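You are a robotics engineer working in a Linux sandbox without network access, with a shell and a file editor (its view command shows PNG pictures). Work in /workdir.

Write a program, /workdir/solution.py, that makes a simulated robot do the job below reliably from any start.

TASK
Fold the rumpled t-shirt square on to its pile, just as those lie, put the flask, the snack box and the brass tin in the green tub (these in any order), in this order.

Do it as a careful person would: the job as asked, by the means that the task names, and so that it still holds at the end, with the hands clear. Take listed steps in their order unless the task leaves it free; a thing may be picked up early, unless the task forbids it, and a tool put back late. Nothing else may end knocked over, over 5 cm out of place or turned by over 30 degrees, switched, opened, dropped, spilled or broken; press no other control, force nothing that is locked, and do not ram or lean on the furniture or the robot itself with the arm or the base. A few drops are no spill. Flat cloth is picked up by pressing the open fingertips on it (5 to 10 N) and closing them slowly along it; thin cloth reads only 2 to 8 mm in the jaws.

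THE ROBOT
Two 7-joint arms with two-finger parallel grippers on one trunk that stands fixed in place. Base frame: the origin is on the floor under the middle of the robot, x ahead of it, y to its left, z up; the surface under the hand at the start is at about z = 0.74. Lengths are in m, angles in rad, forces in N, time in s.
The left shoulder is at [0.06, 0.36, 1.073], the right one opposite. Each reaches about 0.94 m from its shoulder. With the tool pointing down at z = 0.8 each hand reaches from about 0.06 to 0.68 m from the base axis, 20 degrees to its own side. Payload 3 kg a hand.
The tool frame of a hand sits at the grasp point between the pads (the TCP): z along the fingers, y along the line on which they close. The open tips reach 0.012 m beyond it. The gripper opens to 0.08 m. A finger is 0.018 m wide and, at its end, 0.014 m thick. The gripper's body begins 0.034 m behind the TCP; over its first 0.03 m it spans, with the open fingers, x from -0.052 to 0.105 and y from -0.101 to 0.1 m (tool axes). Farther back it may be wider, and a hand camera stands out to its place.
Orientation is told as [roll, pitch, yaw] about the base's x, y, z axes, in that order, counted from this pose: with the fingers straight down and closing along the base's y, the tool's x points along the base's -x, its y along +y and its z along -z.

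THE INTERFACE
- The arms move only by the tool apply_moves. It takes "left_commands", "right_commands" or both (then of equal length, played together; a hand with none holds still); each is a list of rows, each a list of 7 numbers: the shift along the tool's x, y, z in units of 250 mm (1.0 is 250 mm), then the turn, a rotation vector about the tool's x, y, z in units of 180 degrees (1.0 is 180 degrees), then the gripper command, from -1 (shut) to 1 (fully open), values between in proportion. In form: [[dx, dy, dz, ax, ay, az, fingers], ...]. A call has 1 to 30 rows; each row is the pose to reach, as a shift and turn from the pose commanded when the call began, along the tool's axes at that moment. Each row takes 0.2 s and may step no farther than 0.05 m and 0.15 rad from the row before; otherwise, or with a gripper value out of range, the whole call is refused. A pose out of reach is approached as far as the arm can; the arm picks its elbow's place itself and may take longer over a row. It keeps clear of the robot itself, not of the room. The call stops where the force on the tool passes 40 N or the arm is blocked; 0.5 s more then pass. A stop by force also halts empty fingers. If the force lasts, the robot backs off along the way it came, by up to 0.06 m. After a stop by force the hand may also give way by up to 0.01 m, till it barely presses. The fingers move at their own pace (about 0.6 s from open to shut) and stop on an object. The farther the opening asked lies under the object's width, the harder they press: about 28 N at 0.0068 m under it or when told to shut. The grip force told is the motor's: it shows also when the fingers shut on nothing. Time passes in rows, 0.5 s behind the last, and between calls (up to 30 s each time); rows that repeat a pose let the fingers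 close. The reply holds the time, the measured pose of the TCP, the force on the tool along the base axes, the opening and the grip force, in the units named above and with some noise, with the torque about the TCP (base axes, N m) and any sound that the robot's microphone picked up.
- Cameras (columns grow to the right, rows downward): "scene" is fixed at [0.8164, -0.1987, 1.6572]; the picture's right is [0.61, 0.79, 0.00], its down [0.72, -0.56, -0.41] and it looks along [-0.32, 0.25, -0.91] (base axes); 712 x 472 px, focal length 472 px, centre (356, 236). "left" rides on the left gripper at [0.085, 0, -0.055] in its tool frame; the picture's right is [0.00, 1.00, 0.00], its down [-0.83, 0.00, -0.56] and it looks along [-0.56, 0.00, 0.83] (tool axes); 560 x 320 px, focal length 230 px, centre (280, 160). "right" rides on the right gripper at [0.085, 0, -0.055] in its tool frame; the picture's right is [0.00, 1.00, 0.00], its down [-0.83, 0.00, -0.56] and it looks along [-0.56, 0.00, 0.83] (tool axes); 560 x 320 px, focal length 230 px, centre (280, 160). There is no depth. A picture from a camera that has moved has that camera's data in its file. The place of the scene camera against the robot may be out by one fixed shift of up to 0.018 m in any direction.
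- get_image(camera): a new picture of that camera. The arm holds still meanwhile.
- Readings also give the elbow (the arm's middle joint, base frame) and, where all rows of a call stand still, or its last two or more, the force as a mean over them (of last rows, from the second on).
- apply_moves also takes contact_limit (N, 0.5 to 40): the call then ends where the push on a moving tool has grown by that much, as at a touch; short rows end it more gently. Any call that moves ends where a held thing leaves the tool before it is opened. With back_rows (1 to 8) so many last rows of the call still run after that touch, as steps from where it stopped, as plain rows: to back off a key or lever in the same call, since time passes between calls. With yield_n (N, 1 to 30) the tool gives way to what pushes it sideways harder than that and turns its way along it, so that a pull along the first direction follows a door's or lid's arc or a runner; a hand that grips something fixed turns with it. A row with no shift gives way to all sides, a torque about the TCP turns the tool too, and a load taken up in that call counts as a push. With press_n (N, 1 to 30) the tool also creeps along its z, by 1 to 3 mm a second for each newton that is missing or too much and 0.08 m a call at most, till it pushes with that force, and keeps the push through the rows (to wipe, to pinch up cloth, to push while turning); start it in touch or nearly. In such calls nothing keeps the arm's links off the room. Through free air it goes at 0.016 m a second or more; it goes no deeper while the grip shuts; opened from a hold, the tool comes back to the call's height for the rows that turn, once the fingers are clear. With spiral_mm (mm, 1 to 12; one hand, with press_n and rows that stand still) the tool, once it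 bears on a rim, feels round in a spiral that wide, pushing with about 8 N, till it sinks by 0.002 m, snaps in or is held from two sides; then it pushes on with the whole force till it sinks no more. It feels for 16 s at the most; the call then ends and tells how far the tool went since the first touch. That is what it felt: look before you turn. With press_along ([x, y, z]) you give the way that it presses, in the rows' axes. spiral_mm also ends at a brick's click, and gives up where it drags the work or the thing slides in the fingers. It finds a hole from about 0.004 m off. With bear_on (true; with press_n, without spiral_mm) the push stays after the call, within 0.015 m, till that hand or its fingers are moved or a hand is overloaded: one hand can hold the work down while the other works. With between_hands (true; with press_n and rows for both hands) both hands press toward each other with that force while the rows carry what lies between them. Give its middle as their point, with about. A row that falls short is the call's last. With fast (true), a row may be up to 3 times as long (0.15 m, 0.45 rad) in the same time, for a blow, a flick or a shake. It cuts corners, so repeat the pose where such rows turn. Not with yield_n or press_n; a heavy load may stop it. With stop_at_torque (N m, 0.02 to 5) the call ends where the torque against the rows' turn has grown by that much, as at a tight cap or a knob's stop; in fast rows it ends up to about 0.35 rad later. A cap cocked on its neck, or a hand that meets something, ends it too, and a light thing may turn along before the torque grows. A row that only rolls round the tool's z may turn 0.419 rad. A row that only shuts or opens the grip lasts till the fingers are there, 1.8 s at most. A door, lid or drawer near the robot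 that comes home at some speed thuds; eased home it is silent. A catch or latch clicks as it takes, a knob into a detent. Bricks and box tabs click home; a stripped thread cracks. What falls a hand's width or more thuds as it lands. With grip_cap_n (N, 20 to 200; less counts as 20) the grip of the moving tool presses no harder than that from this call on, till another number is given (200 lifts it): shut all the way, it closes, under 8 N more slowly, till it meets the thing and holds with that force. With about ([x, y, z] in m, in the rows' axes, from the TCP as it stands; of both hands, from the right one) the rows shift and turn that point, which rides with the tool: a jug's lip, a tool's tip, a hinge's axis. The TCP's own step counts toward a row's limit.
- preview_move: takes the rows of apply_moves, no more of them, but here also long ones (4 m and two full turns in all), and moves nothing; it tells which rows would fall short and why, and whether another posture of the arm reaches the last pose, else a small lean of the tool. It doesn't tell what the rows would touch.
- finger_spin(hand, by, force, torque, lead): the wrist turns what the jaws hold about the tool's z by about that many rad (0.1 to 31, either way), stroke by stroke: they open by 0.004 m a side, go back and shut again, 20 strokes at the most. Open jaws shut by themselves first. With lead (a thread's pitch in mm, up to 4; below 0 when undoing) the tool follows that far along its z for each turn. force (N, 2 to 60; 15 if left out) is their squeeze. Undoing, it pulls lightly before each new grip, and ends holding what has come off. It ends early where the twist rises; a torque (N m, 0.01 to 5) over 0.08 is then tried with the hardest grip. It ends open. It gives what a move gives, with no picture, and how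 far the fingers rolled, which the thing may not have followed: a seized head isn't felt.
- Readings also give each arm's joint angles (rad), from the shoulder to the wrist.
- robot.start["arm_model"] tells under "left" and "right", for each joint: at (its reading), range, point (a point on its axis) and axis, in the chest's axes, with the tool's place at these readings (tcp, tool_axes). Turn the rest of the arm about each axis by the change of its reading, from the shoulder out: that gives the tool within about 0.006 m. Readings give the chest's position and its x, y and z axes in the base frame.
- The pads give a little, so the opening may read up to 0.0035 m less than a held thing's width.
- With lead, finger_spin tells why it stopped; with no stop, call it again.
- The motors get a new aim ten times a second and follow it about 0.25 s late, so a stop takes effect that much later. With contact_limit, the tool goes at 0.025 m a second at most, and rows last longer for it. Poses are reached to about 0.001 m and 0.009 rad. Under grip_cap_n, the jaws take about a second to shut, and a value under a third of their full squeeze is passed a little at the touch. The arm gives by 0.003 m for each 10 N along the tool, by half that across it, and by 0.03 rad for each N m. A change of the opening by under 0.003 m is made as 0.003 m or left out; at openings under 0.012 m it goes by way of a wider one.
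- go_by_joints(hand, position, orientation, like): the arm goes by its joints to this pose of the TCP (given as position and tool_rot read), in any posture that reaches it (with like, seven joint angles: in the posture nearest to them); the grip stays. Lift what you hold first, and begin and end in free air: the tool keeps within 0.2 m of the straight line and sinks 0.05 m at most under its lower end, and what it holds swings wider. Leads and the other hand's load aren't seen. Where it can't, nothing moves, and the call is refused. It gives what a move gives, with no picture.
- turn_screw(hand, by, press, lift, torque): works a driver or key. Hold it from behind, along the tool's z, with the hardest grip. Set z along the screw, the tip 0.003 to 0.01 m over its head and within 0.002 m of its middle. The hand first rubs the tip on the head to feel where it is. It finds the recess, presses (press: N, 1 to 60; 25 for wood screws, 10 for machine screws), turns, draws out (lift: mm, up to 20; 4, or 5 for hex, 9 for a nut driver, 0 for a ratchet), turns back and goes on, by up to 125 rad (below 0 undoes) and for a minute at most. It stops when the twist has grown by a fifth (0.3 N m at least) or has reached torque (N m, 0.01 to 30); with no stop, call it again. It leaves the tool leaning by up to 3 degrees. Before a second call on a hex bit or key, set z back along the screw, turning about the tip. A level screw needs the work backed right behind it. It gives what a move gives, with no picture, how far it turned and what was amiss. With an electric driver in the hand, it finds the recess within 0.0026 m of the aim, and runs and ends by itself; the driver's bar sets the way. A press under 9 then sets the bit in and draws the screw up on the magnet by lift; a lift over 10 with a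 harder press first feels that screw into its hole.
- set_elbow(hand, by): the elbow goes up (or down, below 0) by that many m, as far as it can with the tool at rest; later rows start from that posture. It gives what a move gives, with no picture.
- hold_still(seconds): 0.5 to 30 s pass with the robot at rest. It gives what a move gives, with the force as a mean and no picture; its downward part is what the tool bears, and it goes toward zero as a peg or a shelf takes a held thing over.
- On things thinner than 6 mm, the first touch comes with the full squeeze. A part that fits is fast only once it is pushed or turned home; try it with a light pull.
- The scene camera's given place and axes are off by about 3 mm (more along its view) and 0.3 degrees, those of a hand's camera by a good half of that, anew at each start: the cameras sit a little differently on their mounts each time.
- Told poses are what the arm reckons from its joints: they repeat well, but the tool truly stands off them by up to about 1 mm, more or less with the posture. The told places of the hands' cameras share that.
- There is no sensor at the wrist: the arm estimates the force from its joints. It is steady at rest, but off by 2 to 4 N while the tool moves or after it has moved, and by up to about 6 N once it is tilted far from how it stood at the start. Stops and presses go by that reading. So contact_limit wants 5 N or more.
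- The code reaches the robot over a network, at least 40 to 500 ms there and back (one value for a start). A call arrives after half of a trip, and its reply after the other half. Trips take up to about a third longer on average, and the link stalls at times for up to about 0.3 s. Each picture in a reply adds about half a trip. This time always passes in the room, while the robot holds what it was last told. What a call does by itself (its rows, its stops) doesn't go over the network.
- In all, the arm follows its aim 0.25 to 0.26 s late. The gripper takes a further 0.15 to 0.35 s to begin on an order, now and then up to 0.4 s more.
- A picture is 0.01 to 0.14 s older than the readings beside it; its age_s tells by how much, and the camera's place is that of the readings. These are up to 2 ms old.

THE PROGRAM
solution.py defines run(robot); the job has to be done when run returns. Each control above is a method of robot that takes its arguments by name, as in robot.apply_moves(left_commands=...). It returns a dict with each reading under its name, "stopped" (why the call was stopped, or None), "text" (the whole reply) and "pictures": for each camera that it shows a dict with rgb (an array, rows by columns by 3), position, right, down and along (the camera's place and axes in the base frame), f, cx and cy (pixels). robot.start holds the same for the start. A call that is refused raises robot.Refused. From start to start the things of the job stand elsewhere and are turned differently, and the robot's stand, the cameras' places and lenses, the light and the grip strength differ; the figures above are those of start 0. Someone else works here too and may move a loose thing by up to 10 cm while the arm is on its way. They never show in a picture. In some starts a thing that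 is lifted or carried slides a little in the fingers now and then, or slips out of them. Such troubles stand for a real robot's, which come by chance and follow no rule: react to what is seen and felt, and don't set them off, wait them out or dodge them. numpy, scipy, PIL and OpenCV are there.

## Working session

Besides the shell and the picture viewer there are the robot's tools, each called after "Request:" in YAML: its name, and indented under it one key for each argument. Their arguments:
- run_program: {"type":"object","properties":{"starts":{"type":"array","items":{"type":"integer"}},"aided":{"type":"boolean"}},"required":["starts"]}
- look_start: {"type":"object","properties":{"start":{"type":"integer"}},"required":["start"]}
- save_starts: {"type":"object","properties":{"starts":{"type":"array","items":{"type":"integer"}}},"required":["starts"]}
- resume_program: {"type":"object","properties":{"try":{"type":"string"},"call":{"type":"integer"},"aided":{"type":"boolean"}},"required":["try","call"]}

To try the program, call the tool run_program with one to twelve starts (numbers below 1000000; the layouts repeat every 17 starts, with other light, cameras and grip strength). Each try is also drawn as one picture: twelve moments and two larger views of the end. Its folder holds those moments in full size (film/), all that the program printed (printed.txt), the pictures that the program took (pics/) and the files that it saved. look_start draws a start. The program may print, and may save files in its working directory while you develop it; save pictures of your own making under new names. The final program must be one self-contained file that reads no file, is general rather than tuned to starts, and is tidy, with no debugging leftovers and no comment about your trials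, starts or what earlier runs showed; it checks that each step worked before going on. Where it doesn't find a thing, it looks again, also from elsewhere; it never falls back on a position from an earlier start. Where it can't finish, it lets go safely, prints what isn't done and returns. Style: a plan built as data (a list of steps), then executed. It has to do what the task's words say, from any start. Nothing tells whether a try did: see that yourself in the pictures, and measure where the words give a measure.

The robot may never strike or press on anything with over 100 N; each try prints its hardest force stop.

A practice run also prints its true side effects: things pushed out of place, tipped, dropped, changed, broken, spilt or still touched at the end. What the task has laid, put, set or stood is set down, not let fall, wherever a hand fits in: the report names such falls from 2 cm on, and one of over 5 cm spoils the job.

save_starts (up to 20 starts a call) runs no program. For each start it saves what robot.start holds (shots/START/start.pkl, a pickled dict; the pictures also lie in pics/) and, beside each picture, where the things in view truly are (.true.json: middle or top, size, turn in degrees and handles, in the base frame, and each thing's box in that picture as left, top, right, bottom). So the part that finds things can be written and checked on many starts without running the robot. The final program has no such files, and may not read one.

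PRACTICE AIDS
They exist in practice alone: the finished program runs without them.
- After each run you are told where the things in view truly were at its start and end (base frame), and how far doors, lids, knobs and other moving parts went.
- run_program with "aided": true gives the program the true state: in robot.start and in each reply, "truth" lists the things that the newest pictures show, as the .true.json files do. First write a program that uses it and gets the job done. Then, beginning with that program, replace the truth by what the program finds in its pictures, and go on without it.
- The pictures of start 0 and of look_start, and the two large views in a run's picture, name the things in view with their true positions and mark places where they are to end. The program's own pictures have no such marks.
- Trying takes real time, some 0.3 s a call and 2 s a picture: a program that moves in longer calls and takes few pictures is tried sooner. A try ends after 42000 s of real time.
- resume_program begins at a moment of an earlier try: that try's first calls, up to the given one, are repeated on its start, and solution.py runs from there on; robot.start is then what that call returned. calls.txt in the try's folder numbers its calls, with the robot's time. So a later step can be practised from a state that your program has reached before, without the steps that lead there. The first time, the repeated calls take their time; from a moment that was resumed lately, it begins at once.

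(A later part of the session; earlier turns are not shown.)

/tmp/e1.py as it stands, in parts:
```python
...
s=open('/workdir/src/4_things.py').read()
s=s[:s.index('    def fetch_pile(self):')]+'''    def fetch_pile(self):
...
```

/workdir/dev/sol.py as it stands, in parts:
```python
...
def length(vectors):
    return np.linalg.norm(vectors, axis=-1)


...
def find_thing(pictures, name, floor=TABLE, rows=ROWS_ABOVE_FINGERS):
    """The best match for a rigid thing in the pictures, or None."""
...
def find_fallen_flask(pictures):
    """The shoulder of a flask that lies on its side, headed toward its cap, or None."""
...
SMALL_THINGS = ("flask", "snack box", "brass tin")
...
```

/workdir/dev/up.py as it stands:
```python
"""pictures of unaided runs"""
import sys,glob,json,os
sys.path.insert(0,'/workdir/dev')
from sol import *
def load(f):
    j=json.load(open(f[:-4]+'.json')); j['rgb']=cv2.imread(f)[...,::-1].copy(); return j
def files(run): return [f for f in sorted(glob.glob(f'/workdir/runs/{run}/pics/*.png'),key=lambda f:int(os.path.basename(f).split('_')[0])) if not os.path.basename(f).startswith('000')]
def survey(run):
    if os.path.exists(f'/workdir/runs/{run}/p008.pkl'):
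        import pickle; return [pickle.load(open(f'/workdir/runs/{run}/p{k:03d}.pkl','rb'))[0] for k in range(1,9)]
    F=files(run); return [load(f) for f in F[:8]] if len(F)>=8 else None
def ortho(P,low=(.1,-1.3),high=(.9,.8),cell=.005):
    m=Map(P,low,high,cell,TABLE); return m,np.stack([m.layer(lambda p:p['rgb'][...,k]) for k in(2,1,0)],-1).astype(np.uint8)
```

View /workdir/view/a.png

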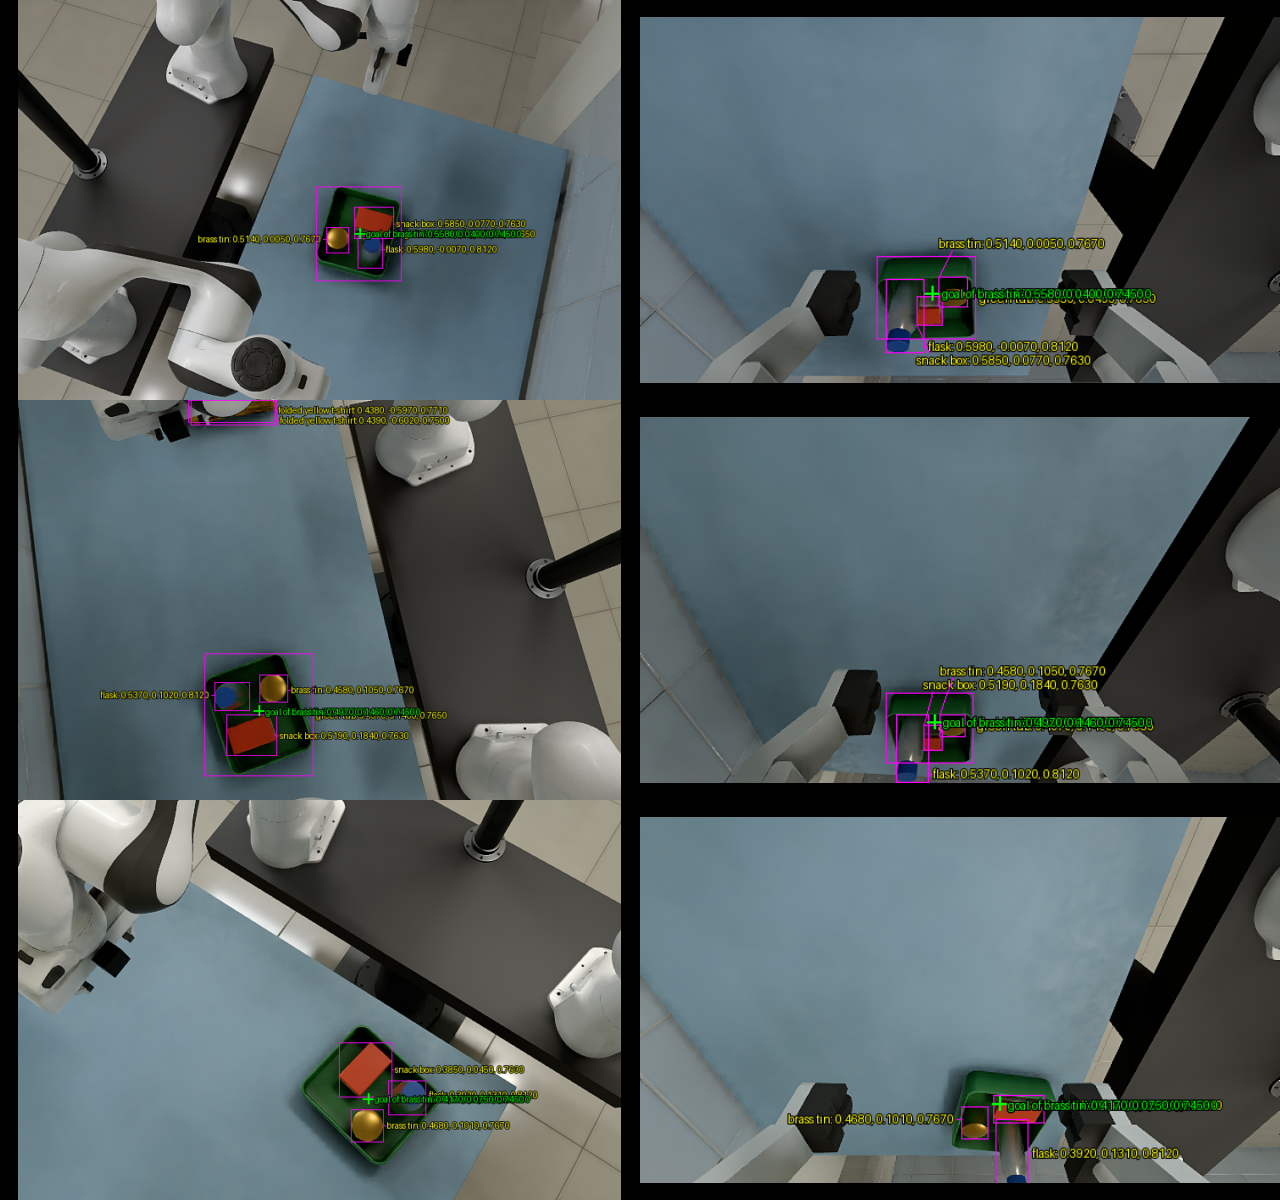

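```bash
cd /workdir && cp -r src dev/old/src_036 && cp solution.py dev/old/solution_036.py
```

```text
(no output)
```

Request:
run_program:
  starts: [252,253,254,255,256,257,258,259,260,261,262,263]

```text
start 252: the program ran to its end; ended at 1211 s after 448 calls; force stops 0; side effects: none; picture: runs/037_start252/film.png
truly, at the start (base frame, m): yellow t-shirt middle [0.495, -0.291, 0.766], its own corners (two of the hem, then the upper outer ends) [[0.512, -0.299, 0.741], [0.48, -0.24, 0.741], [0.46, -0.203, 0.745], [0.558, -0.367, 0.741]], the middle of its top edge [0.498, -0.176, 0.741], 24% lying open; flask middle [0.366, 0.088, 0.807], turned -38.0 degrees; school basket top [0.536, 0.027, 0.745], turned -178.0 degrees; snack box middle [0.443, 0.259, 0.758], turned -164.0 degrees; brass tin middle [0.727, 0.161, 0.762], turned -166.0 degrees; green tub middle [0.536, 0.027, 0.765], turned -178.0 degrees
truly, at the end (base frame, m): yellow t-shirt middle [0.531, -0.596, 0.797], its own corners (two of the hem, then the upper outer ends) [[0.616, -0.592, 0.783], [0.626, -0.614, 0.783], [0.556, -0.55, 0.789], [0.555, -0.638, 0.797]], the middle of its top edge [0.637, -0.591, 0.788], 25% lying open; flask middle [0.57, -0.023, 0.812], turned -26.0 degrees; school basket top [0.532, 0.027, 0.745], turned -178.0 degrees; snack box middle [0.558, 0.062, 0.763], turned -88.0 degrees; brass tin middle [0.485, -0.011, 0.767], turned -165.0 degrees; green tub middle [0.532, 0.027, 0.765], turned -178.0 degrees

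start 253: the program ran to its end; ended at 906 s after 382 calls; force stops 0; side effects: none; picture: runs/037_start253/film.png
truly, at the start (base frame, m): yellow t-shirt middle [0.472, -0.487, 0.766], its own corners (two of the hem, then the upper outer ends) [[0.49, -0.492, 0.741], [0.453, -0.437, 0.741], [0.429, -0.402, 0.745], [0.542, -0.557, 0.741]], the middle of its top edge [0.466, -0.372, 0.741], 24% lying open; flask middle [0.409, 0.043, 0.807], turned 23.0 degrees; school basket top [0.643, -0.147, 0.745], turned -67.0 degrees; snack box middle [0.319, -0.224, 0.758], turned -173.0 degrees; brass tin middle [0.758, 0.016, 0.762], turned 85.0 degrees; green tub middle [0.643, -0.147, 0.765], turned -67.0 degrees; folded yellow t-shirt middle [0.491, -0.755, 0.771], turned -89.0 degrees; folded yellow t-shirt middle [0.49, -0.763, 0.75], turned -91.0 degrees
truly, at the end (base frame, m): yellow t-shirt middle [0.483, -0.753, 0.797], its own corners (two of the hem, then the upper outer ends) [[0.566, -0.738, 0.791], [0.561, -0.758, 0.783], [0.504, -0.694, 0.783], [0.516, -0.781, 0.794]], the middle of its top edge [0.594, -0.761, 0.783], 25% lying open; flask middle [0.68, -0.093, 0.812], turned 25.0 degrees; school basket top [0.648, -0.145, 0.745], turned -67.0 degrees; snack box middle [0.606, -0.144, 0.763], turned -157.0 degrees; brass tin middle [0.705, -0.171, 0.767], turned 68.0 degrees; green tub middle [0.648, -0.145, 0.765], turned -67.0 degrees

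start 254: the program ran to its end; ended at 941 s after 359 calls; force stops 0; side effects: none; picture: runs/037_start254/film.png
truly, at the start (base frame, m): yellow t-shirt middle [0.568, -0.167, 0.766], its own corners (two of the hem, then the upper outer ends) [[0.582, -0.179, 0.741], [0.569, -0.113, 0.741], [0.56, -0.072, 0.745], [0.606, -0.258, 0.741]], the middle of its top edge [0.605, -0.058, 0.741], 24% lying open; flask middle [0.465, 0.322, 0.807], turned -146.0 degrees; school basket top [0.609, 0.123, 0.745], turned 22.0 degrees; snack box middle [0.414, 0.128, 0.758], turned -132.0 degrees; brass tin middle [0.815, 0.121, 0.762], turned -67.0 degrees; green tub middle [0.609, 0.123, 0.765], turned 22.0 degrees
truly, at the end (base frame, m): yellow t-shirt middle [0.58, -0.549, 0.796], its own corners (two of the hem, then the upper outer ends) [[0.664, -0.547, 0.785], [0.667, -0.556, 0.783], [0.603, -0.495, 0.783], [0.602, -0.588, 0.793]], the middle of its top edge [0.69, -0.55, 0.791], 25% lying open; flask middle [0.661, 0.087, 0.812], turned -151.0 degrees; school basket top [0.609, 0.119, 0.745], turned 22.0 degrees; snack box middle [0.624, 0.163, 0.763], turned -67.0 degrees; brass tin middle [0.58, 0.068, 0.767], turned -79.0 degrees; folded yellow t-shirt middle [0.584, -0.548, 0.771], turned -90.0 degrees; folded yellow t-shirt middle [0.585, -0.552, 0.75], turned -91.0 degrees; green tub middle [0.609, 0.119, 0.765], turned 22.0 degrees

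start 255: the program ran to its end; ended at 970 s after 367 calls; force stops 0; side effects: none; picture: runs/037_start255/film.png
truly, at the start (base frame, m): yellow t-shirt middle [0.65, -0.336, 0.766], its own corners (two of the hem, then the upper outer ends) [[0.665, -0.347, 0.741], [0.648, -0.282, 0.741], [0.637, -0.241, 0.745], [0.693, -0.424, 0.741]], the middle of its top edge [0.681, -0.225, 0.741], 24% lying open; flask middle [0.537, 0.175, 0.807], turned 142.0 degrees; school basket top [0.685, 0.001, 0.745], turned -160.0 degrees; snack box middle [0.515, 0.029, 0.758], turned 6.0 degrees; brass tin middle [0.657, 0.203, 0.762], turned 45.0 degrees; green tub middle [0.685, 0.001, 0.765], turned -160.0 degrees
truly, at the end (base frame, m): yellow t-shirt middle [0.679, -0.648, 0.796], its own corners (two of the hem, then the upper outer ends) [[0.763, -0.632, 0.783], [0.77, -0.654, 0.783], [0.703, -0.59, 0.783], [0.696, -0.691, 0.791]], the middle of its top edge [0.787, -0.644, 0.787], 26% lying open; flask middle [0.743, -0.032, 0.812], turned 139.0 degrees; school basket top [0.691, 0.002, 0.745], turned -161.0 degrees; snack box middle [0.712, 0.047, 0.763], turned -71.0 degrees; brass tin middle [0.662, -0.043, 0.767], turned -70.0 degrees; folded yellow t-shirt middle [0.683, -0.65, 0.771], turned -90.0 degrees

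start 256: the program ran to its end; ended at 920 s after 363 calls; force stops 0; side effects: none; picture: runs/037_start256/film.png
truly, at the start (base frame, m): yellow t-shirt middle [0.707, -0.273, 0.766], its own corners (two of the hem, then the upper outer ends) [[0.725, -0.279, 0.741], [0.688, -0.223, 0.741], [0.665, -0.188, 0.745], [0.776, -0.343, 0.741]], the middle of its top edge [0.701, -0.158, 0.741], 24% lying open; flask middle [0.471, 0.152, 0.807], turned -46.0 degrees; school basket top [0.67, 0.167, 0.745], turned 174.0 degrees; snack box middle [0.59, -0.054, 0.758], turned 79.0 degrees; brass tin middle [0.853, 0.014, 0.762], turned -51.0 degrees; green tub middle [0.67, 0.167, 0.765], turned 174.0 degrees
truly, at the end (base frame, m): yellow t-shirt middle [0.628, -0.601, 0.796], its own corners (two of the hem, then the upper outer ends) [[0.72, -0.58, 0.783], [0.709, -0.613, 0.783], [0.653, -0.549, 0.784], [0.655, -0.628, 0.795]], the middle of its top edge [0.742, -0.595, 0.783], 27% lying open; flask middle [0.642, 0.221, 0.812], turned 5.0 degrees; school basket top [0.671, 0.168, 0.745], turned 173.0 degrees; snack box middle [0.648, 0.134, 0.763], turned 83.0 degrees; brass tin middle [0.723, 0.198, 0.767], turned -40.0 degrees; folded yellow t-shirt middle [0.632, -0.6, 0.771], turned -89.0 degrees; folded yellow t-shirt middle [0.633, -0.603, 0.75], turned -92.0 degrees

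start 257: the program ran to its end; ended at 1031 s after 391 calls; force stops 0; side effects: none; picture: runs/037_start257/film.png
truly, at the start (base frame, m): yellow t-shirt middle [0.476, -0.342, 0.766], its own corners (two of the hem, then the upper outer ends) [[0.493, -0.35, 0.741], [0.464, -0.289, 0.741], [0.445, -0.252, 0.745], [0.535, -0.421, 0.741]], the middle of its top edge [0.486, -0.227, 0.741], 24% lying open; flask middle [0.313, 0.033, 0.807], turned -108.0 degrees; school basket top [0.509, -0.042, 0.745], turned 68.0 degrees; snack box middle [0.309, -0.107, 0.758], turned 75.0 degrees; brass tin middle [0.814, -0.009, 0.762], turned 2.0 degrees; green tub middle [0.509, -0.042, 0.765], turned 68.0 degrees; folded yellow t-shirt middle [0.491, -0.655, 0.771], turned -89.0 degrees; folded yellow t-shirt middle [0.49, -0.663, 0.75], turned -91.0 degrees
truly, at the end (base frame, m): yellow t-shirt middle [0.477, -0.651, 0.796], its own corners (two of the hem, then the upper outer ends) [[0.565, -0.652, 0.783], [0.553, -0.67, 0.785], [0.501, -0.6, 0.783], [0.497, -0.676, 0.798]], the middle of its top edge [0.589, -0.646, 0.784], 27% lying open; flask middle [0.569, -0.029, 0.812], turned -141.0 degrees; school basket top [0.509, -0.045, 0.745], turned 69.0 degrees; snack box middle [0.488, -0.002, 0.763], turned 158.0 degrees; brass tin middle [0.526, -0.096, 0.767], turned -65.0 degrees; green tub middle [0.509, -0.045, 0.765], turned 69.0 degrees; folded yellow t-shirt middle [0.483, -0.649, 0.771], turned -90.0 degrees; folded yellow t-shirt middle [0.484, -0.652, 0.75], turned -92.0 degrees

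start 258: the program ran to its end; ended at 874 s after 388 calls; force stops 0; side effects: none; picture: runs/037_start258/film.png
truly, at the start (base frame, m): yellow t-shirt middle [0.62, -0.268, 0.766], its own corners (two of the hem, then the upper outer ends) [[0.638, -0.271, 0.741], [0.592, -0.222, 0.741], [0.563, -0.192, 0.745], [0.701, -0.325, 0.741]], the middle of its top edge [0.594, -0.156, 0.741], 24% lying open; flask middle [0.406, 0.26, 0.807], turned 123.0 degrees; school basket top [0.557, 0.04, 0.745], turned -177.0 degrees; snack box middle [0.401, 0.111, 0.758], turned 69.0 degrees; brass tin middle [0.749, -0.051, 0.762], turned -110.0 degrees; green tub middle [0.557, 0.04, 0.765], turned -177.0 degrees
truly, at the end (base frame, m): yellow t-shirt middle [0.528, -0.602, 0.795], its own corners (two of the hem, then the upper outer ends) [[0.62, -0.588, 0.783], [0.618, -0.634, 0.783], [0.547, -0.576, 0.782], [0.559, -0.656, 0.791]], the middle of its top edge [0.641, -0.595, 0.788], 27% lying open; flask middle [0.591, -0.015, 0.812], turned 125.0 degrees; school basket top [0.559, 0.035, 0.745], turned -177.0 degrees; snack box middle [0.589, 0.071, 0.763], turned 92.0 degrees; brass tin middle [0.521, -0.005, 0.767], turned 154.0 degrees; folded yellow t-shirt middle [0.535, -0.598, 0.771], turned -90.0 degrees; folded yellow t-shirt middle [0.537, -0.602, 0.75], turned -93.0 degrees; green tub middle [0.559, 0.035, 0.765], turned -177.0 degrees

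start 259: the program ran to its end; ended at 1572 s after 649 calls; force stops 1, the hardest at 40 N; side effects: none; picture: runs/037_start259/film.png
truly, at the start (base frame, m): yellow t-shirt middle [0.66, -0.171, 0.766], its own corners (two of the hem, then the upper outer ends) [[0.675, -0.182, 0.741], [0.66, -0.117, 0.741], [0.65, -0.076, 0.745], [0.7, -0.261, 0.741]], the middle of its top edge [0.695, -0.061, 0.741], 24% lying open; flask middle [0.504, 0.239, 0.807], turned -168.0 degrees; school basket top [0.721, 0.122, 0.745], turned 68.0 degrees; snack box middle [0.529, -0.001, 0.758], turned -23.0 degrees; brass tin middle [0.896, 0.083, 0.762], turned 16.0 degrees; green tub middle [0.721, 0.122, 0.765], turned 68.0 degrees
truly, at the end (base frame, m): yellow t-shirt middle [0.675, -0.556, 0.793], its own corners (two of the hem, then the upper outer ends) [[0.771, -0.547, 0.783], [0.765, -0.576, 0.783], [0.691, -0.513, 0.783], [0.7, -0.61, 0.791]], the middle of its top edge [0.791, -0.545, 0.783], 28% lying open; flask middle [0.784, 0.132, 0.812], turned -166.0 degrees; school basket top [0.722, 0.119, 0.745], turned 69.0 degrees; snack box middle [0.7, 0.15, 0.763], turned -21.0 degrees; brass tin middle [0.74, 0.068, 0.767], turned -65.0 degrees; folded yellow t-shirt middle [0.686, -0.551, 0.771], turned -89.0 degrees; folded yellow t-shirt middle [0.687, -0.554, 0.75], turned -91.0 degrees; green tub middle [0.722, 0.119, 0.765], turned 69.0 degrees

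start 260: the program ran to its end; ended at 1060 s after 455 calls; force stops 0; side effects: none; picture: runs/037_start260/film.png
truly, at the start (base frame, m): yellow t-shirt middle [0.497, -0.245, 0.766], its own corners (two of the hem, then the upper outer ends) [[0.515, -0.251, 0.741], [0.479, -0.194, 0.741], [0.456, -0.159, 0.745], [0.565, -0.317, 0.741]], the middle of its top edge [0.493, -0.13, 0.741], 24% lying open; flask middle [0.333, 0.144, 0.807], turned 19.0 degrees; school basket top [0.487, 0.232, 0.745], turned 4.0 degrees; snack box middle [0.389, -0.044, 0.758], turned -123.0 degrees; brass tin middle [0.733, -0.047, 0.762], turned -88.0 degrees; green tub middle [0.487, 0.232, 0.765], turned 4.0 degrees; folded yellow t-shirt middle [0.491, -0.555, 0.771], turned -89.0 degrees; folded yellow t-shirt middle [0.49, -0.563, 0.75], turned -91.0 degrees
truly, at the end (base frame, m): yellow t-shirt middle [0.487, -0.55, 0.797], its own corners (two of the hem, then the upper outer ends) [[0.582, -0.535, 0.792], [0.583, -0.571, 0.783], [0.517, -0.51, 0.782], [0.499, -0.602, 0.796]], the middle of its top edge [0.592, -0.537, 0.792], 25% lying open; flask middle [0.529, 0.183, 0.812], turned 23.0 degrees; school basket top [0.488, 0.233, 0.745], turned 4.0 degrees; snack box middle [0.511, 0.268, 0.763], turned -85.0 degrees; brass tin middle [0.445, 0.192, 0.767], turned -80.0 degrees; green tub middle [0.488, 0.233, 0.765], turned 4.0 degrees; folded yellow t-shirt middle [0.487, -0.551, 0.771], turned -89.0 degrees; folded yellow t-shirt middle [0.488, -0.555, 0.75], turned -91.0 degrees

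start 261: the program ran to its end; ended at 948 s after 368 calls; force stops 0; side effects: none; picture: runs/037_start261/film.png
truly, at the start (base frame, m): yellow t-shirt middle [0.496, -0.408, 0.766], its own corners (two of the hem, then the upper outer ends) [[0.513, -0.417, 0.741], [0.486, -0.355, 0.741], [0.469, -0.317, 0.745], [0.553, -0.489, 0.741]], the middle of its top edge [0.51, -0.294, 0.741], 24% lying open; flask middle [0.439, 0.141, 0.807], turned 67.0 degrees; school basket top [0.547, -0.109, 0.745], turned -69.0 degrees; snack box middle [0.546, 0.118, 0.758], turned 142.0 degrees; brass tin middle [0.836, -0.016, 0.762], turned 65.0 degrees; green tub middle [0.547, -0.109, 0.765], turned -69.0 degrees
truly, at the end (base frame, m): yellow t-shirt middle [0.527, -0.709, 0.795], its own corners (two of the hem, then the upper outer ends) [[0.625, -0.698, 0.783], [0.618, -0.74, 0.783], [0.539, -0.681, 0.782], [0.558, -0.74, 0.792]], the middle of its top edge [0.64, -0.703, 0.786], 28% lying open; flask middle [0.584, -0.061, 0.812], turned 65.0 degrees; school basket top [0.548, -0.111, 0.745], turned -70.0 degrees; snack box middle [0.506, -0.097, 0.763], turned -160.0 degrees; brass tin middle [0.598, -0.143, 0.767], turned 2.0 degrees; green tub middle [0.548, -0.111, 0.765], turned -70.0 degrees; folded yellow t-shirt middle [0.534, -0.701, 0.771], turned -89.0 degrees

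start 262: the program ran to its end; ended at 1030 s after 410 calls; force stops 0; side effects: none; picture: runs/037_start262/film.png
truly, at the start (base frame, m): yellow t-shirt middle [0.443, -0.406, 0.766], its own corners (two of the hem, then the upper outer ends) [[0.461, -0.411, 0.741], [0.422, -0.357, 0.741], [0.397, -0.323, 0.745], [0.515, -0.474, 0.741]], the middle of its top edge [0.432, -0.292, 0.741], 24% lying open; flask middle [0.398, 0.18, 0.807], turned 69.0 degrees; school basket top [0.431, 0.002, 0.745], turned 168.0 degrees; snack box middle [0.313, -0.227, 0.758], turned -90.0 degrees; brass tin middle [0.65, -0.011, 0.762], turned 97.0 degrees; green tub middle [0.431, 0.002, 0.765], turned 168.0 degrees; folded yellow t-shirt middle [0.441, -0.705, 0.771], turned -89.0 degrees
truly, at the end (base frame, m): yellow t-shirt middle [0.434, -0.704, 0.795], its own corners (two of the hem, then the upper outer ends) [[0.525, -0.695, 0.783], [0.522, -0.727, 0.783], [0.447, -0.669, 0.782], [0.466, -0.753, 0.791]], the middle of its top edge [0.546, -0.701, 0.787], 27% lying open; flask middle [0.408, 0.05, 0.812], turned 67.0 degrees; school basket top [0.433, -0.009, 0.745], turned 169.0 degrees; snack box middle [0.399, -0.035, 0.763], turned 78.0 degrees; brass tin middle [0.482, 0.019, 0.767], turned 104.0 degrees; green tub middle [0.433, -0.009, 0.765], turned 169.0 degrees

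start 263: the program ran to its end; ended at 1090 s after 474 calls; force stops 0; side effects: none; picture: runs/037_start263/film.png
truly, at the start (base frame, m): yellow t-shirt middle [0.41, -0.21, 0.766], its own corners (two of the hem, then the upper outer ends) [[0.427, -0.218, 0.741], [0.398, -0.158, 0.741], [0.38, -0.12, 0.745], [0.469, -0.289, 0.741]], the middle of its top edge [0.42, -0.095, 0.741], 24% lying open; flask middle [0.569, -0.049, 0.807], turned -75.0 degrees; school basket top [0.495, 0.155, 0.745], turned 8.0 degrees; snack box middle [0.292, -0.015, 0.758], turned 82.0 degrees; brass tin middle [0.656, -0.074, 0.762], turned 96.0 degrees; green tub middle [0.495, 0.155, 0.765], turned 8.0 degrees; folded yellow t-shirt middle [0.441, -0.605, 0.771], turned -89.0 degrees; folded yellow t-shirt middle [0.44, -0.613, 0.75], turned -91.0 degrees
truly, at the end (base frame, m): flask middle [0.537, 0.113, 0.812], turned -119.0 degrees; school basket top [0.494, 0.158, 0.745], turned 9.0 degrees; snack box middle [0.517, 0.195, 0.763], turned 99.0 degrees; brass tin middle [0.46, 0.118, 0.767], turned -143.0 degrees; green tub middle [0.494, 0.158, 0.765], turned 9.0 degrees
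```

```bash
cd /workdir/dev && cat ../runs/037_start2*/printed.txt; cmp ../solution.py ../runs/037_start252/solution.py && echo same; python3 um.py 037; python3 uv.py 037
```

```text
same
252 size cm [21.6 18. ] edges past the pile cm [-0.2  0.1 -0.9 -0.9] from first place cm 1.4 turn deg -1
253 size cm [22.6 17.9] edges past the pile cm [ 0.5 -0.1 -0.9 -0.8] from first place cm 0.5 turn deg -1
254 size cm [22.4 18. ] edges past the pile cm [ 0.3 -0.1 -0.9 -0.6] from first place cm 1.1 turn deg -0
255 size cm [22.  18.3] edges past the pile cm [ 0.2  0.1 -0.8 -0.7] from first place cm 1.0 turn deg 1
256 size cm [23.2 18.2] edges past the pile cm [ 0.7 -0.3 -0.4 -0.3] from first place cm 0.7 turn deg -1
257 size cm [22.6 18.1] edges past the pile cm [ 0.4  0.  -0.7 -0.7] from first place cm 0.8 turn deg 1
258 size cm [22.4 19. ] edges past the pile cm [-0.2 -0.3 -0.2  0.6] from first place cm 0.8 turn deg -1
259 size cm [22.5 18.6] edges past the pile cm [ 0.3 -0.  -0.  -0. ] from first place cm 0.3 turn deg -3
260 size cm [22.3 18. ] edges past the pile cm [ 0.2 -0.2 -0.8 -0.6] from first place cm 0.8 turn deg 2
261 size cm [22.7 19.3] edges past the pile cm [ 0.1 -0.4  0.   1. ] from first place cm 0.5 turn deg -2
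262 size cm [21.9 18.5] edges past the pile cm [-0.4 -0.7 -0.6  0.3] from first place cm 0.4 turn deg -1
263 size cm [22.7 18.2] edges past the pile cm [ 0.4  0.1 -0.6 -0.5] from first place cm 1.1 turn deg 2
```

View /workdir/view/a.png

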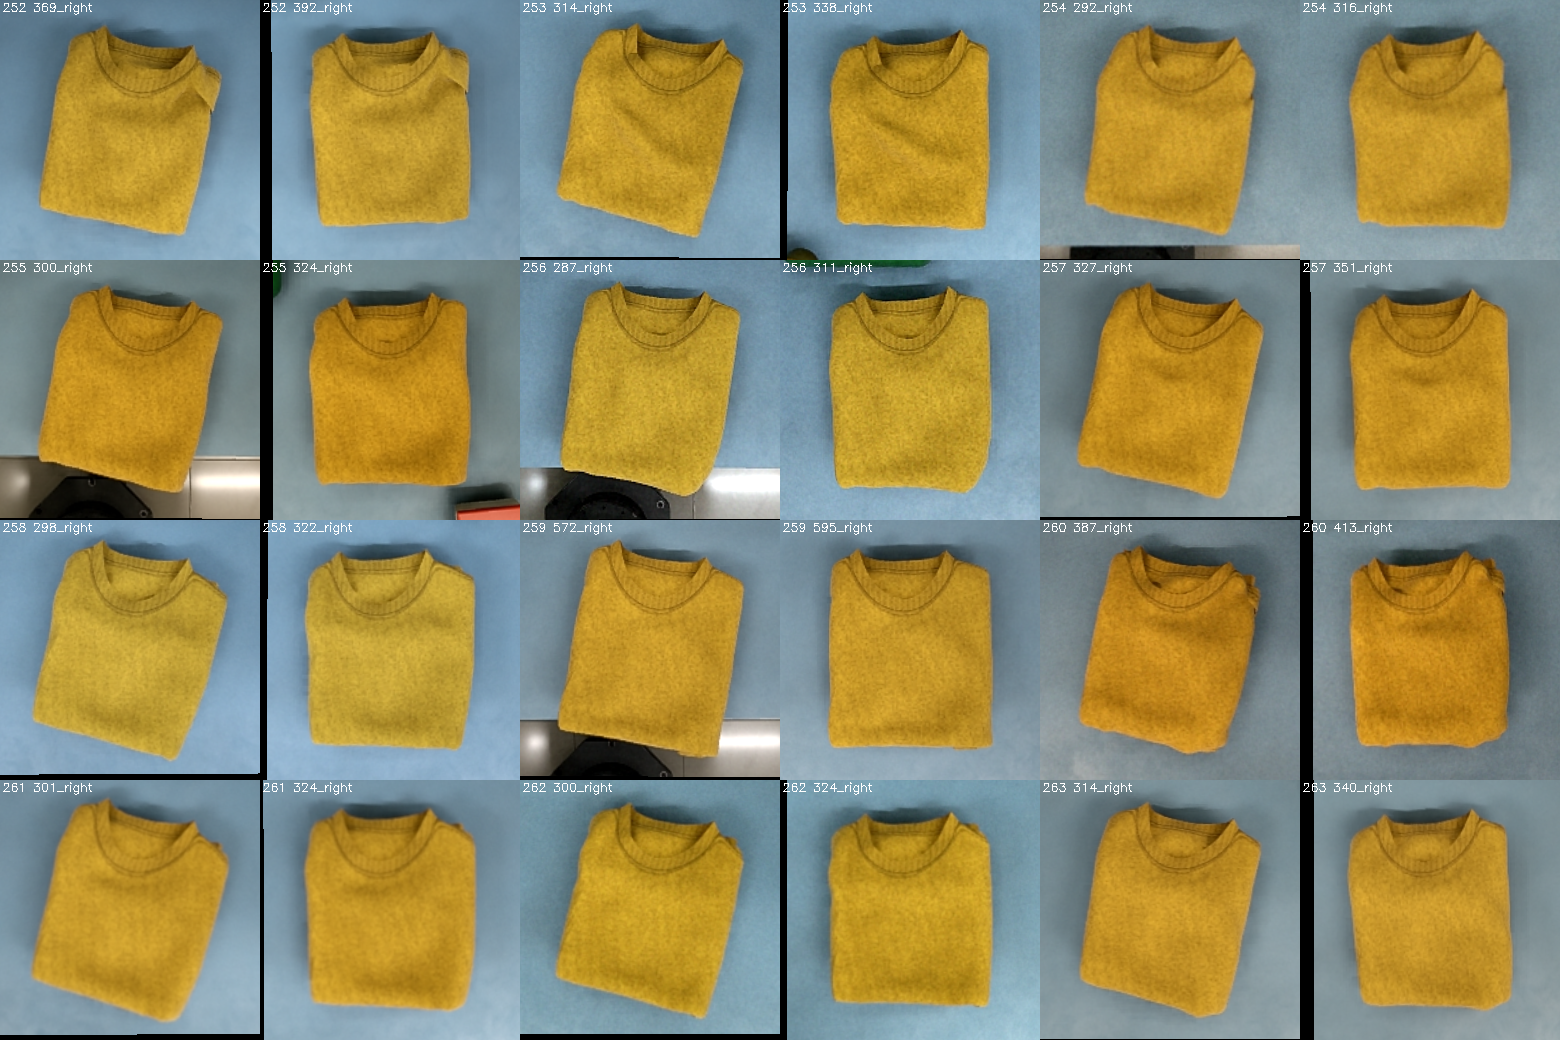

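View /workdir/runs/037_start259/film.png

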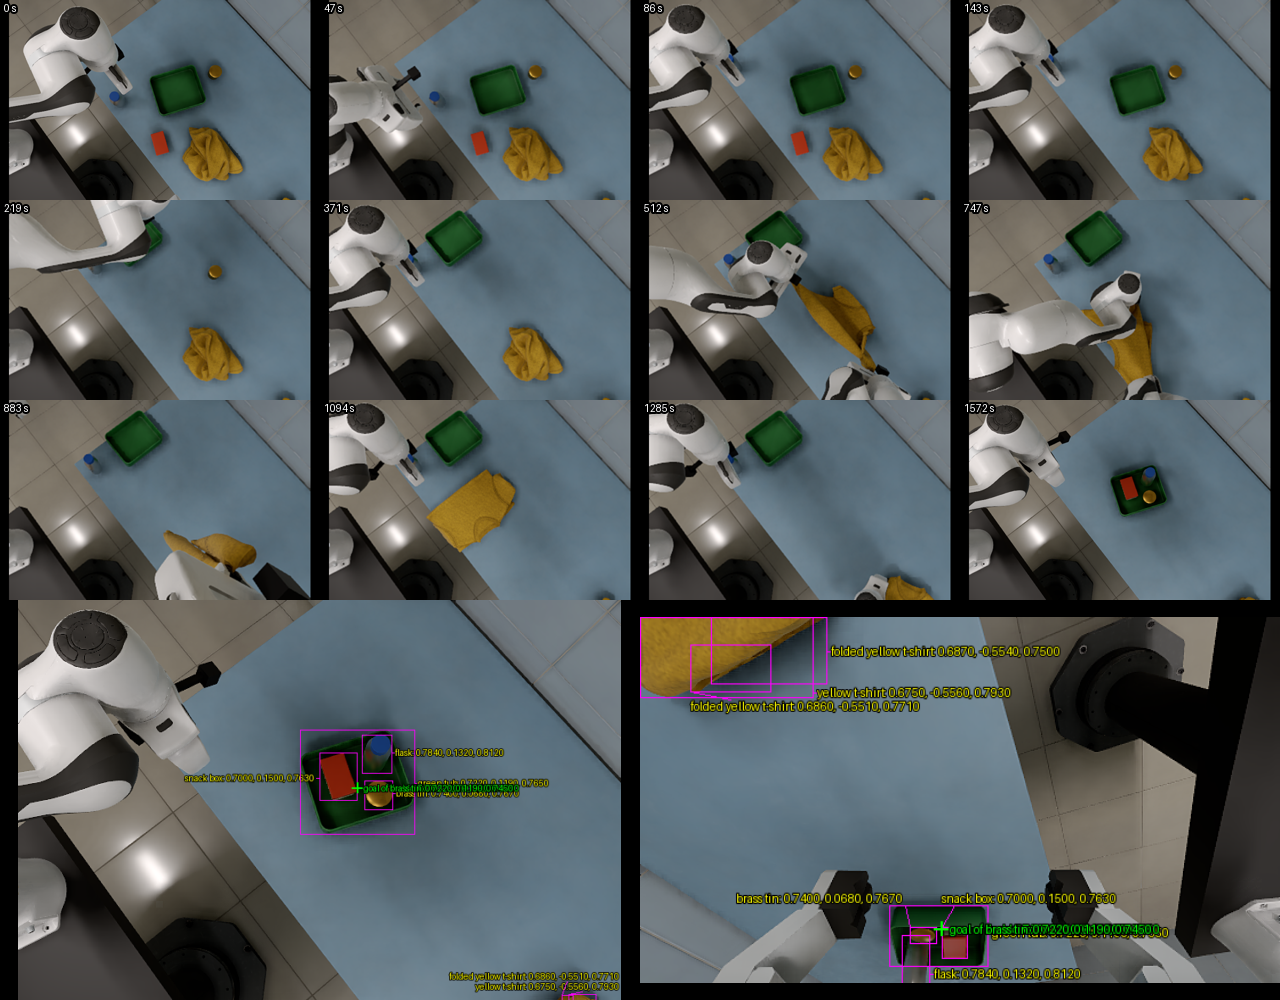

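```bash
cd /workdir/dev && grep -v "apply_moves$\|get_image$\|go_by_joints$" ../runs/037_start259/calls.txt | head -5; ls ../runs/037_start259 ../runs/037_start259/film; cat > us.py <<'E'
"""us.py RUN: for each small thing, the places from which it was taken (close-up pictures before a grip)"""
from up import *
for r in sorted(glob.glob(f'/workdir/runs/{sys.argv[1]}*')):
    run=os.path.basename(r); seq={n:[] for n in SMALL_THINGS}; fallen=[]
    for f in files(run):
        j=json.load(open(f[:-4]+'.json')); z=j['position'][2]; eye=np.array(j['position'][:2])
        if z>1.17 or j['along'][2]>-.3: continue
        p=load(f)
        if z>1.1:
            b=find_fallen_flask([p])
            if b is not None: fallen.append(os.path.basename(f)[:3])
            continue
        for n,lo,hi in(('flask',.97,1.05),('snack box',.86,.975),('brass tin',.86,.975)):
            if lo<z<hi:
                b=find_thing([p],n)
                if b is not None and length(b.centre-eye)<(.15 if n=='flask' else .125): seq[n].append('%s(%.2f %.2f)'%(os.path.basename(f)[:3],*b.centre))
    print(run[9:],' | '.join(n[0]+' '+' '.join(v) for n,v in seq.items()),'FALLEN %s'%fallen if fallen else '')
E
python3 us.py 036; python3 us.py 037
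```

```text
../runs/037_start259:
calls.txt
film
film.png
pics
printed.txt
solution.py

../runs/037_start259/film:
00_0s.png
01_47s.png
02_86s.png
03_143s.png
04_219s.png
05_371s.png
06_512s.png
07_747s.png
08_883s.png
09_1094s.png
10_1285s.png
11_1572s.png
240 f 077(0.31 0.03) 449(0.75 -0.68) | s 104(0.31 -0.11) 399(0.31 -0.93) | b 129(0.81 -0.01) 424(0.55 -0.93) 
241 f 045(0.40 0.26) 423(0.75 -0.72) | s 075(0.40 0.11) 374(0.36 -0.89) | b 102(0.75 -0.05) 121(0.73 0.04) 399(0.74 0.39) 
242 f 048(0.50 0.24) 503(0.52 0.43) | s 073(0.53 -0.00) 390(0.51 -0.84) 411(0.52 -0.03) 431(0.53 -0.09) | b 126(0.90 0.08) 143(0.63 0.10) 163(0.63 0.10) 455(0.65 -0.84) 478(0.64 -0.83) 
243 f 045(0.33 0.14) 410(0.74 -0.69) | s 077(0.39 -0.04) 361(0.64 0.44) | b 102(0.73 -0.05) 385(0.82 0.44) 
244 f 046(0.44 0.14) 433(0.77 -0.66) | s 079(0.54 0.11) 358(0.37 -0.99) | b 106(0.84 -0.02) 384(0.50 -0.98) 408(0.51 -0.91) 
245 f 046(0.40 0.18) 406(0.71 -0.72) | s 075(0.31 -0.23) 354(0.48 -0.99) | b 102(0.65 -0.01) 380(0.26 -0.99) 
246 f 044(0.57 -0.05) 467(0.71 -0.69) | s 073(0.29 -0.01) 092(0.27 0.05) 395(0.40 0.39) 419(0.40 0.38) | b 115(0.66 -0.07) 443(0.65 0.39) 
247 f 044(0.55 -0.18) 485(0.75 -0.71) | s 071(0.35 -0.26) 433(0.32 -1.04) | b 097(0.65 -0.10) 460(0.31 -0.57) 
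248 f 046(0.43 0.26) 429(0.75 -0.66) | s 076(0.38 -0.07) 378(0.36 -0.94) | b 103(0.86 -0.05) 404(0.55 -0.94) 
249 f 045(0.41 -0.14) 472(0.86 -0.36) | s 073(0.42 -0.01) 096(0.42 -0.18) 379(0.42 -0.99) 400(0.53 -0.18) | b 122(0.83 -0.16) 423(0.42 -0.87) 448(0.59 -0.21) 
250 f 044(0.33 -0.25) 417(0.75 -0.69) | s 073(0.54 -0.07) 360(0.48 -0.99) | b 099(0.36 -0.16) 389(0.32 -0.99) 
251 f 044(0.52 -0.10) 407(0.75 -0.68) | s 072(0.35 -0.06) 355(0.31 -0.89) | b 099(0.70 0.07) 382(0.69 0.39) 
252 f 047(0.37 0.09) 472(0.76 -0.65) 493(0.63 -0.21) | s 077(0.44 0.26) 097(0.45 0.22) 423(0.36 -0.89) | b 123(0.73 0.16) 448(0.72 0.38) 
253 f 044(0.41 0.05) 419(0.75 -0.69) | s 074(0.32 -0.22) 095(0.39 -0.00) 369(0.31 -1.04) | b 120(0.76 0.02) 394(0.31 -0.60) 
254 f 047(0.47 0.32) 398(0.46 0.44) | s 072(0.41 0.13) 350(0.67 0.44) | b 097(0.82 0.12) 374(0.82 0.42) 
255 f 047(0.54 0.17) 405(0.51 -0.94) | s 078(0.52 0.03) 355(0.52 -0.78) | b 106(0.66 0.20) 380(0.62 -0.90) 
256 f 048(0.47 0.15) 399(0.46 -0.89) | s 078(0.59 -0.06) 348(0.58 0.39) | b 102(0.85 0.01) 372(0.81 0.39) 
257 f 079(0.31 0.03) 432(0.75 -0.69) | s 106(0.31 -0.11) 381(0.31 -0.94) | b 131(0.82 -0.01) 407(0.54 -0.94) 
258 f 046(0.41 0.26) 426(0.75 -0.71) | s 077(0.40 0.11) 356(0.36 -0.89) | b 105(0.75 -0.05) 381(0.75 0.39) 402(0.66 0.39) 
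259 f 045(0.50 0.24) 698(0.51 0.42) | s 070(0.53 -0.00) 091(0.52 -0.82) 625(0.51 -0.84) 650(0.64 -0.19) | b 140(0.90 0.08) 157(0.81 0.10) 174(0.52 0.09) 190(0.53 0.01) 673(0.65 -0.85) 
260 f 047(0.33 0.14) 495(0.75 -0.69) | s 078(0.39 -0.05) 447(0.64 0.44) | b 103(0.73 -0.05) 470(0.81 0.43) 
261 f 046(0.44 0.14) 406(0.76 -0.65) | s 079(0.54 0.12) 355(0.36 -0.99) | b 106(0.84 -0.01) 381(0.49 -0.99) 
262 f 046(0.40 0.18) 449(0.71 -0.73) | s 075(0.31 -0.23) 356(0.49 -0.99) 376(0.55 -0.97) | b 102(0.65 -0.01) 401(0.26 -0.99) 424(0.26 -0.97) 
263 f 044(0.57 -0.05) 062(0.57 -0.05) 515(0.73 -0.69) | s 090(0.29 -0.02) 374(0.40 0.39) | b 114(0.66 -0.07) 399(0.65 -0.86) 420(0.63 -0.75) 445(0.63 -0.75) 470(0.65 -0.67) 491(0.38 -0.07) 
```

```bash
cd /workdir && cmp solution.py dev/old/solution_036.py && echo "identical to tested build" && python3 -m py_compile solution.py && echo compiles && wc -l solution.py && grep -nE "open\(|truth|pickle|imwrite|\.save\(|np\.load" solution.py; ls
```

```text
identical to tested build
compiles
1837 solution.py
__pycache__
build.sh
dev
pics
runs
shots
solution.py
src
start0
view
```

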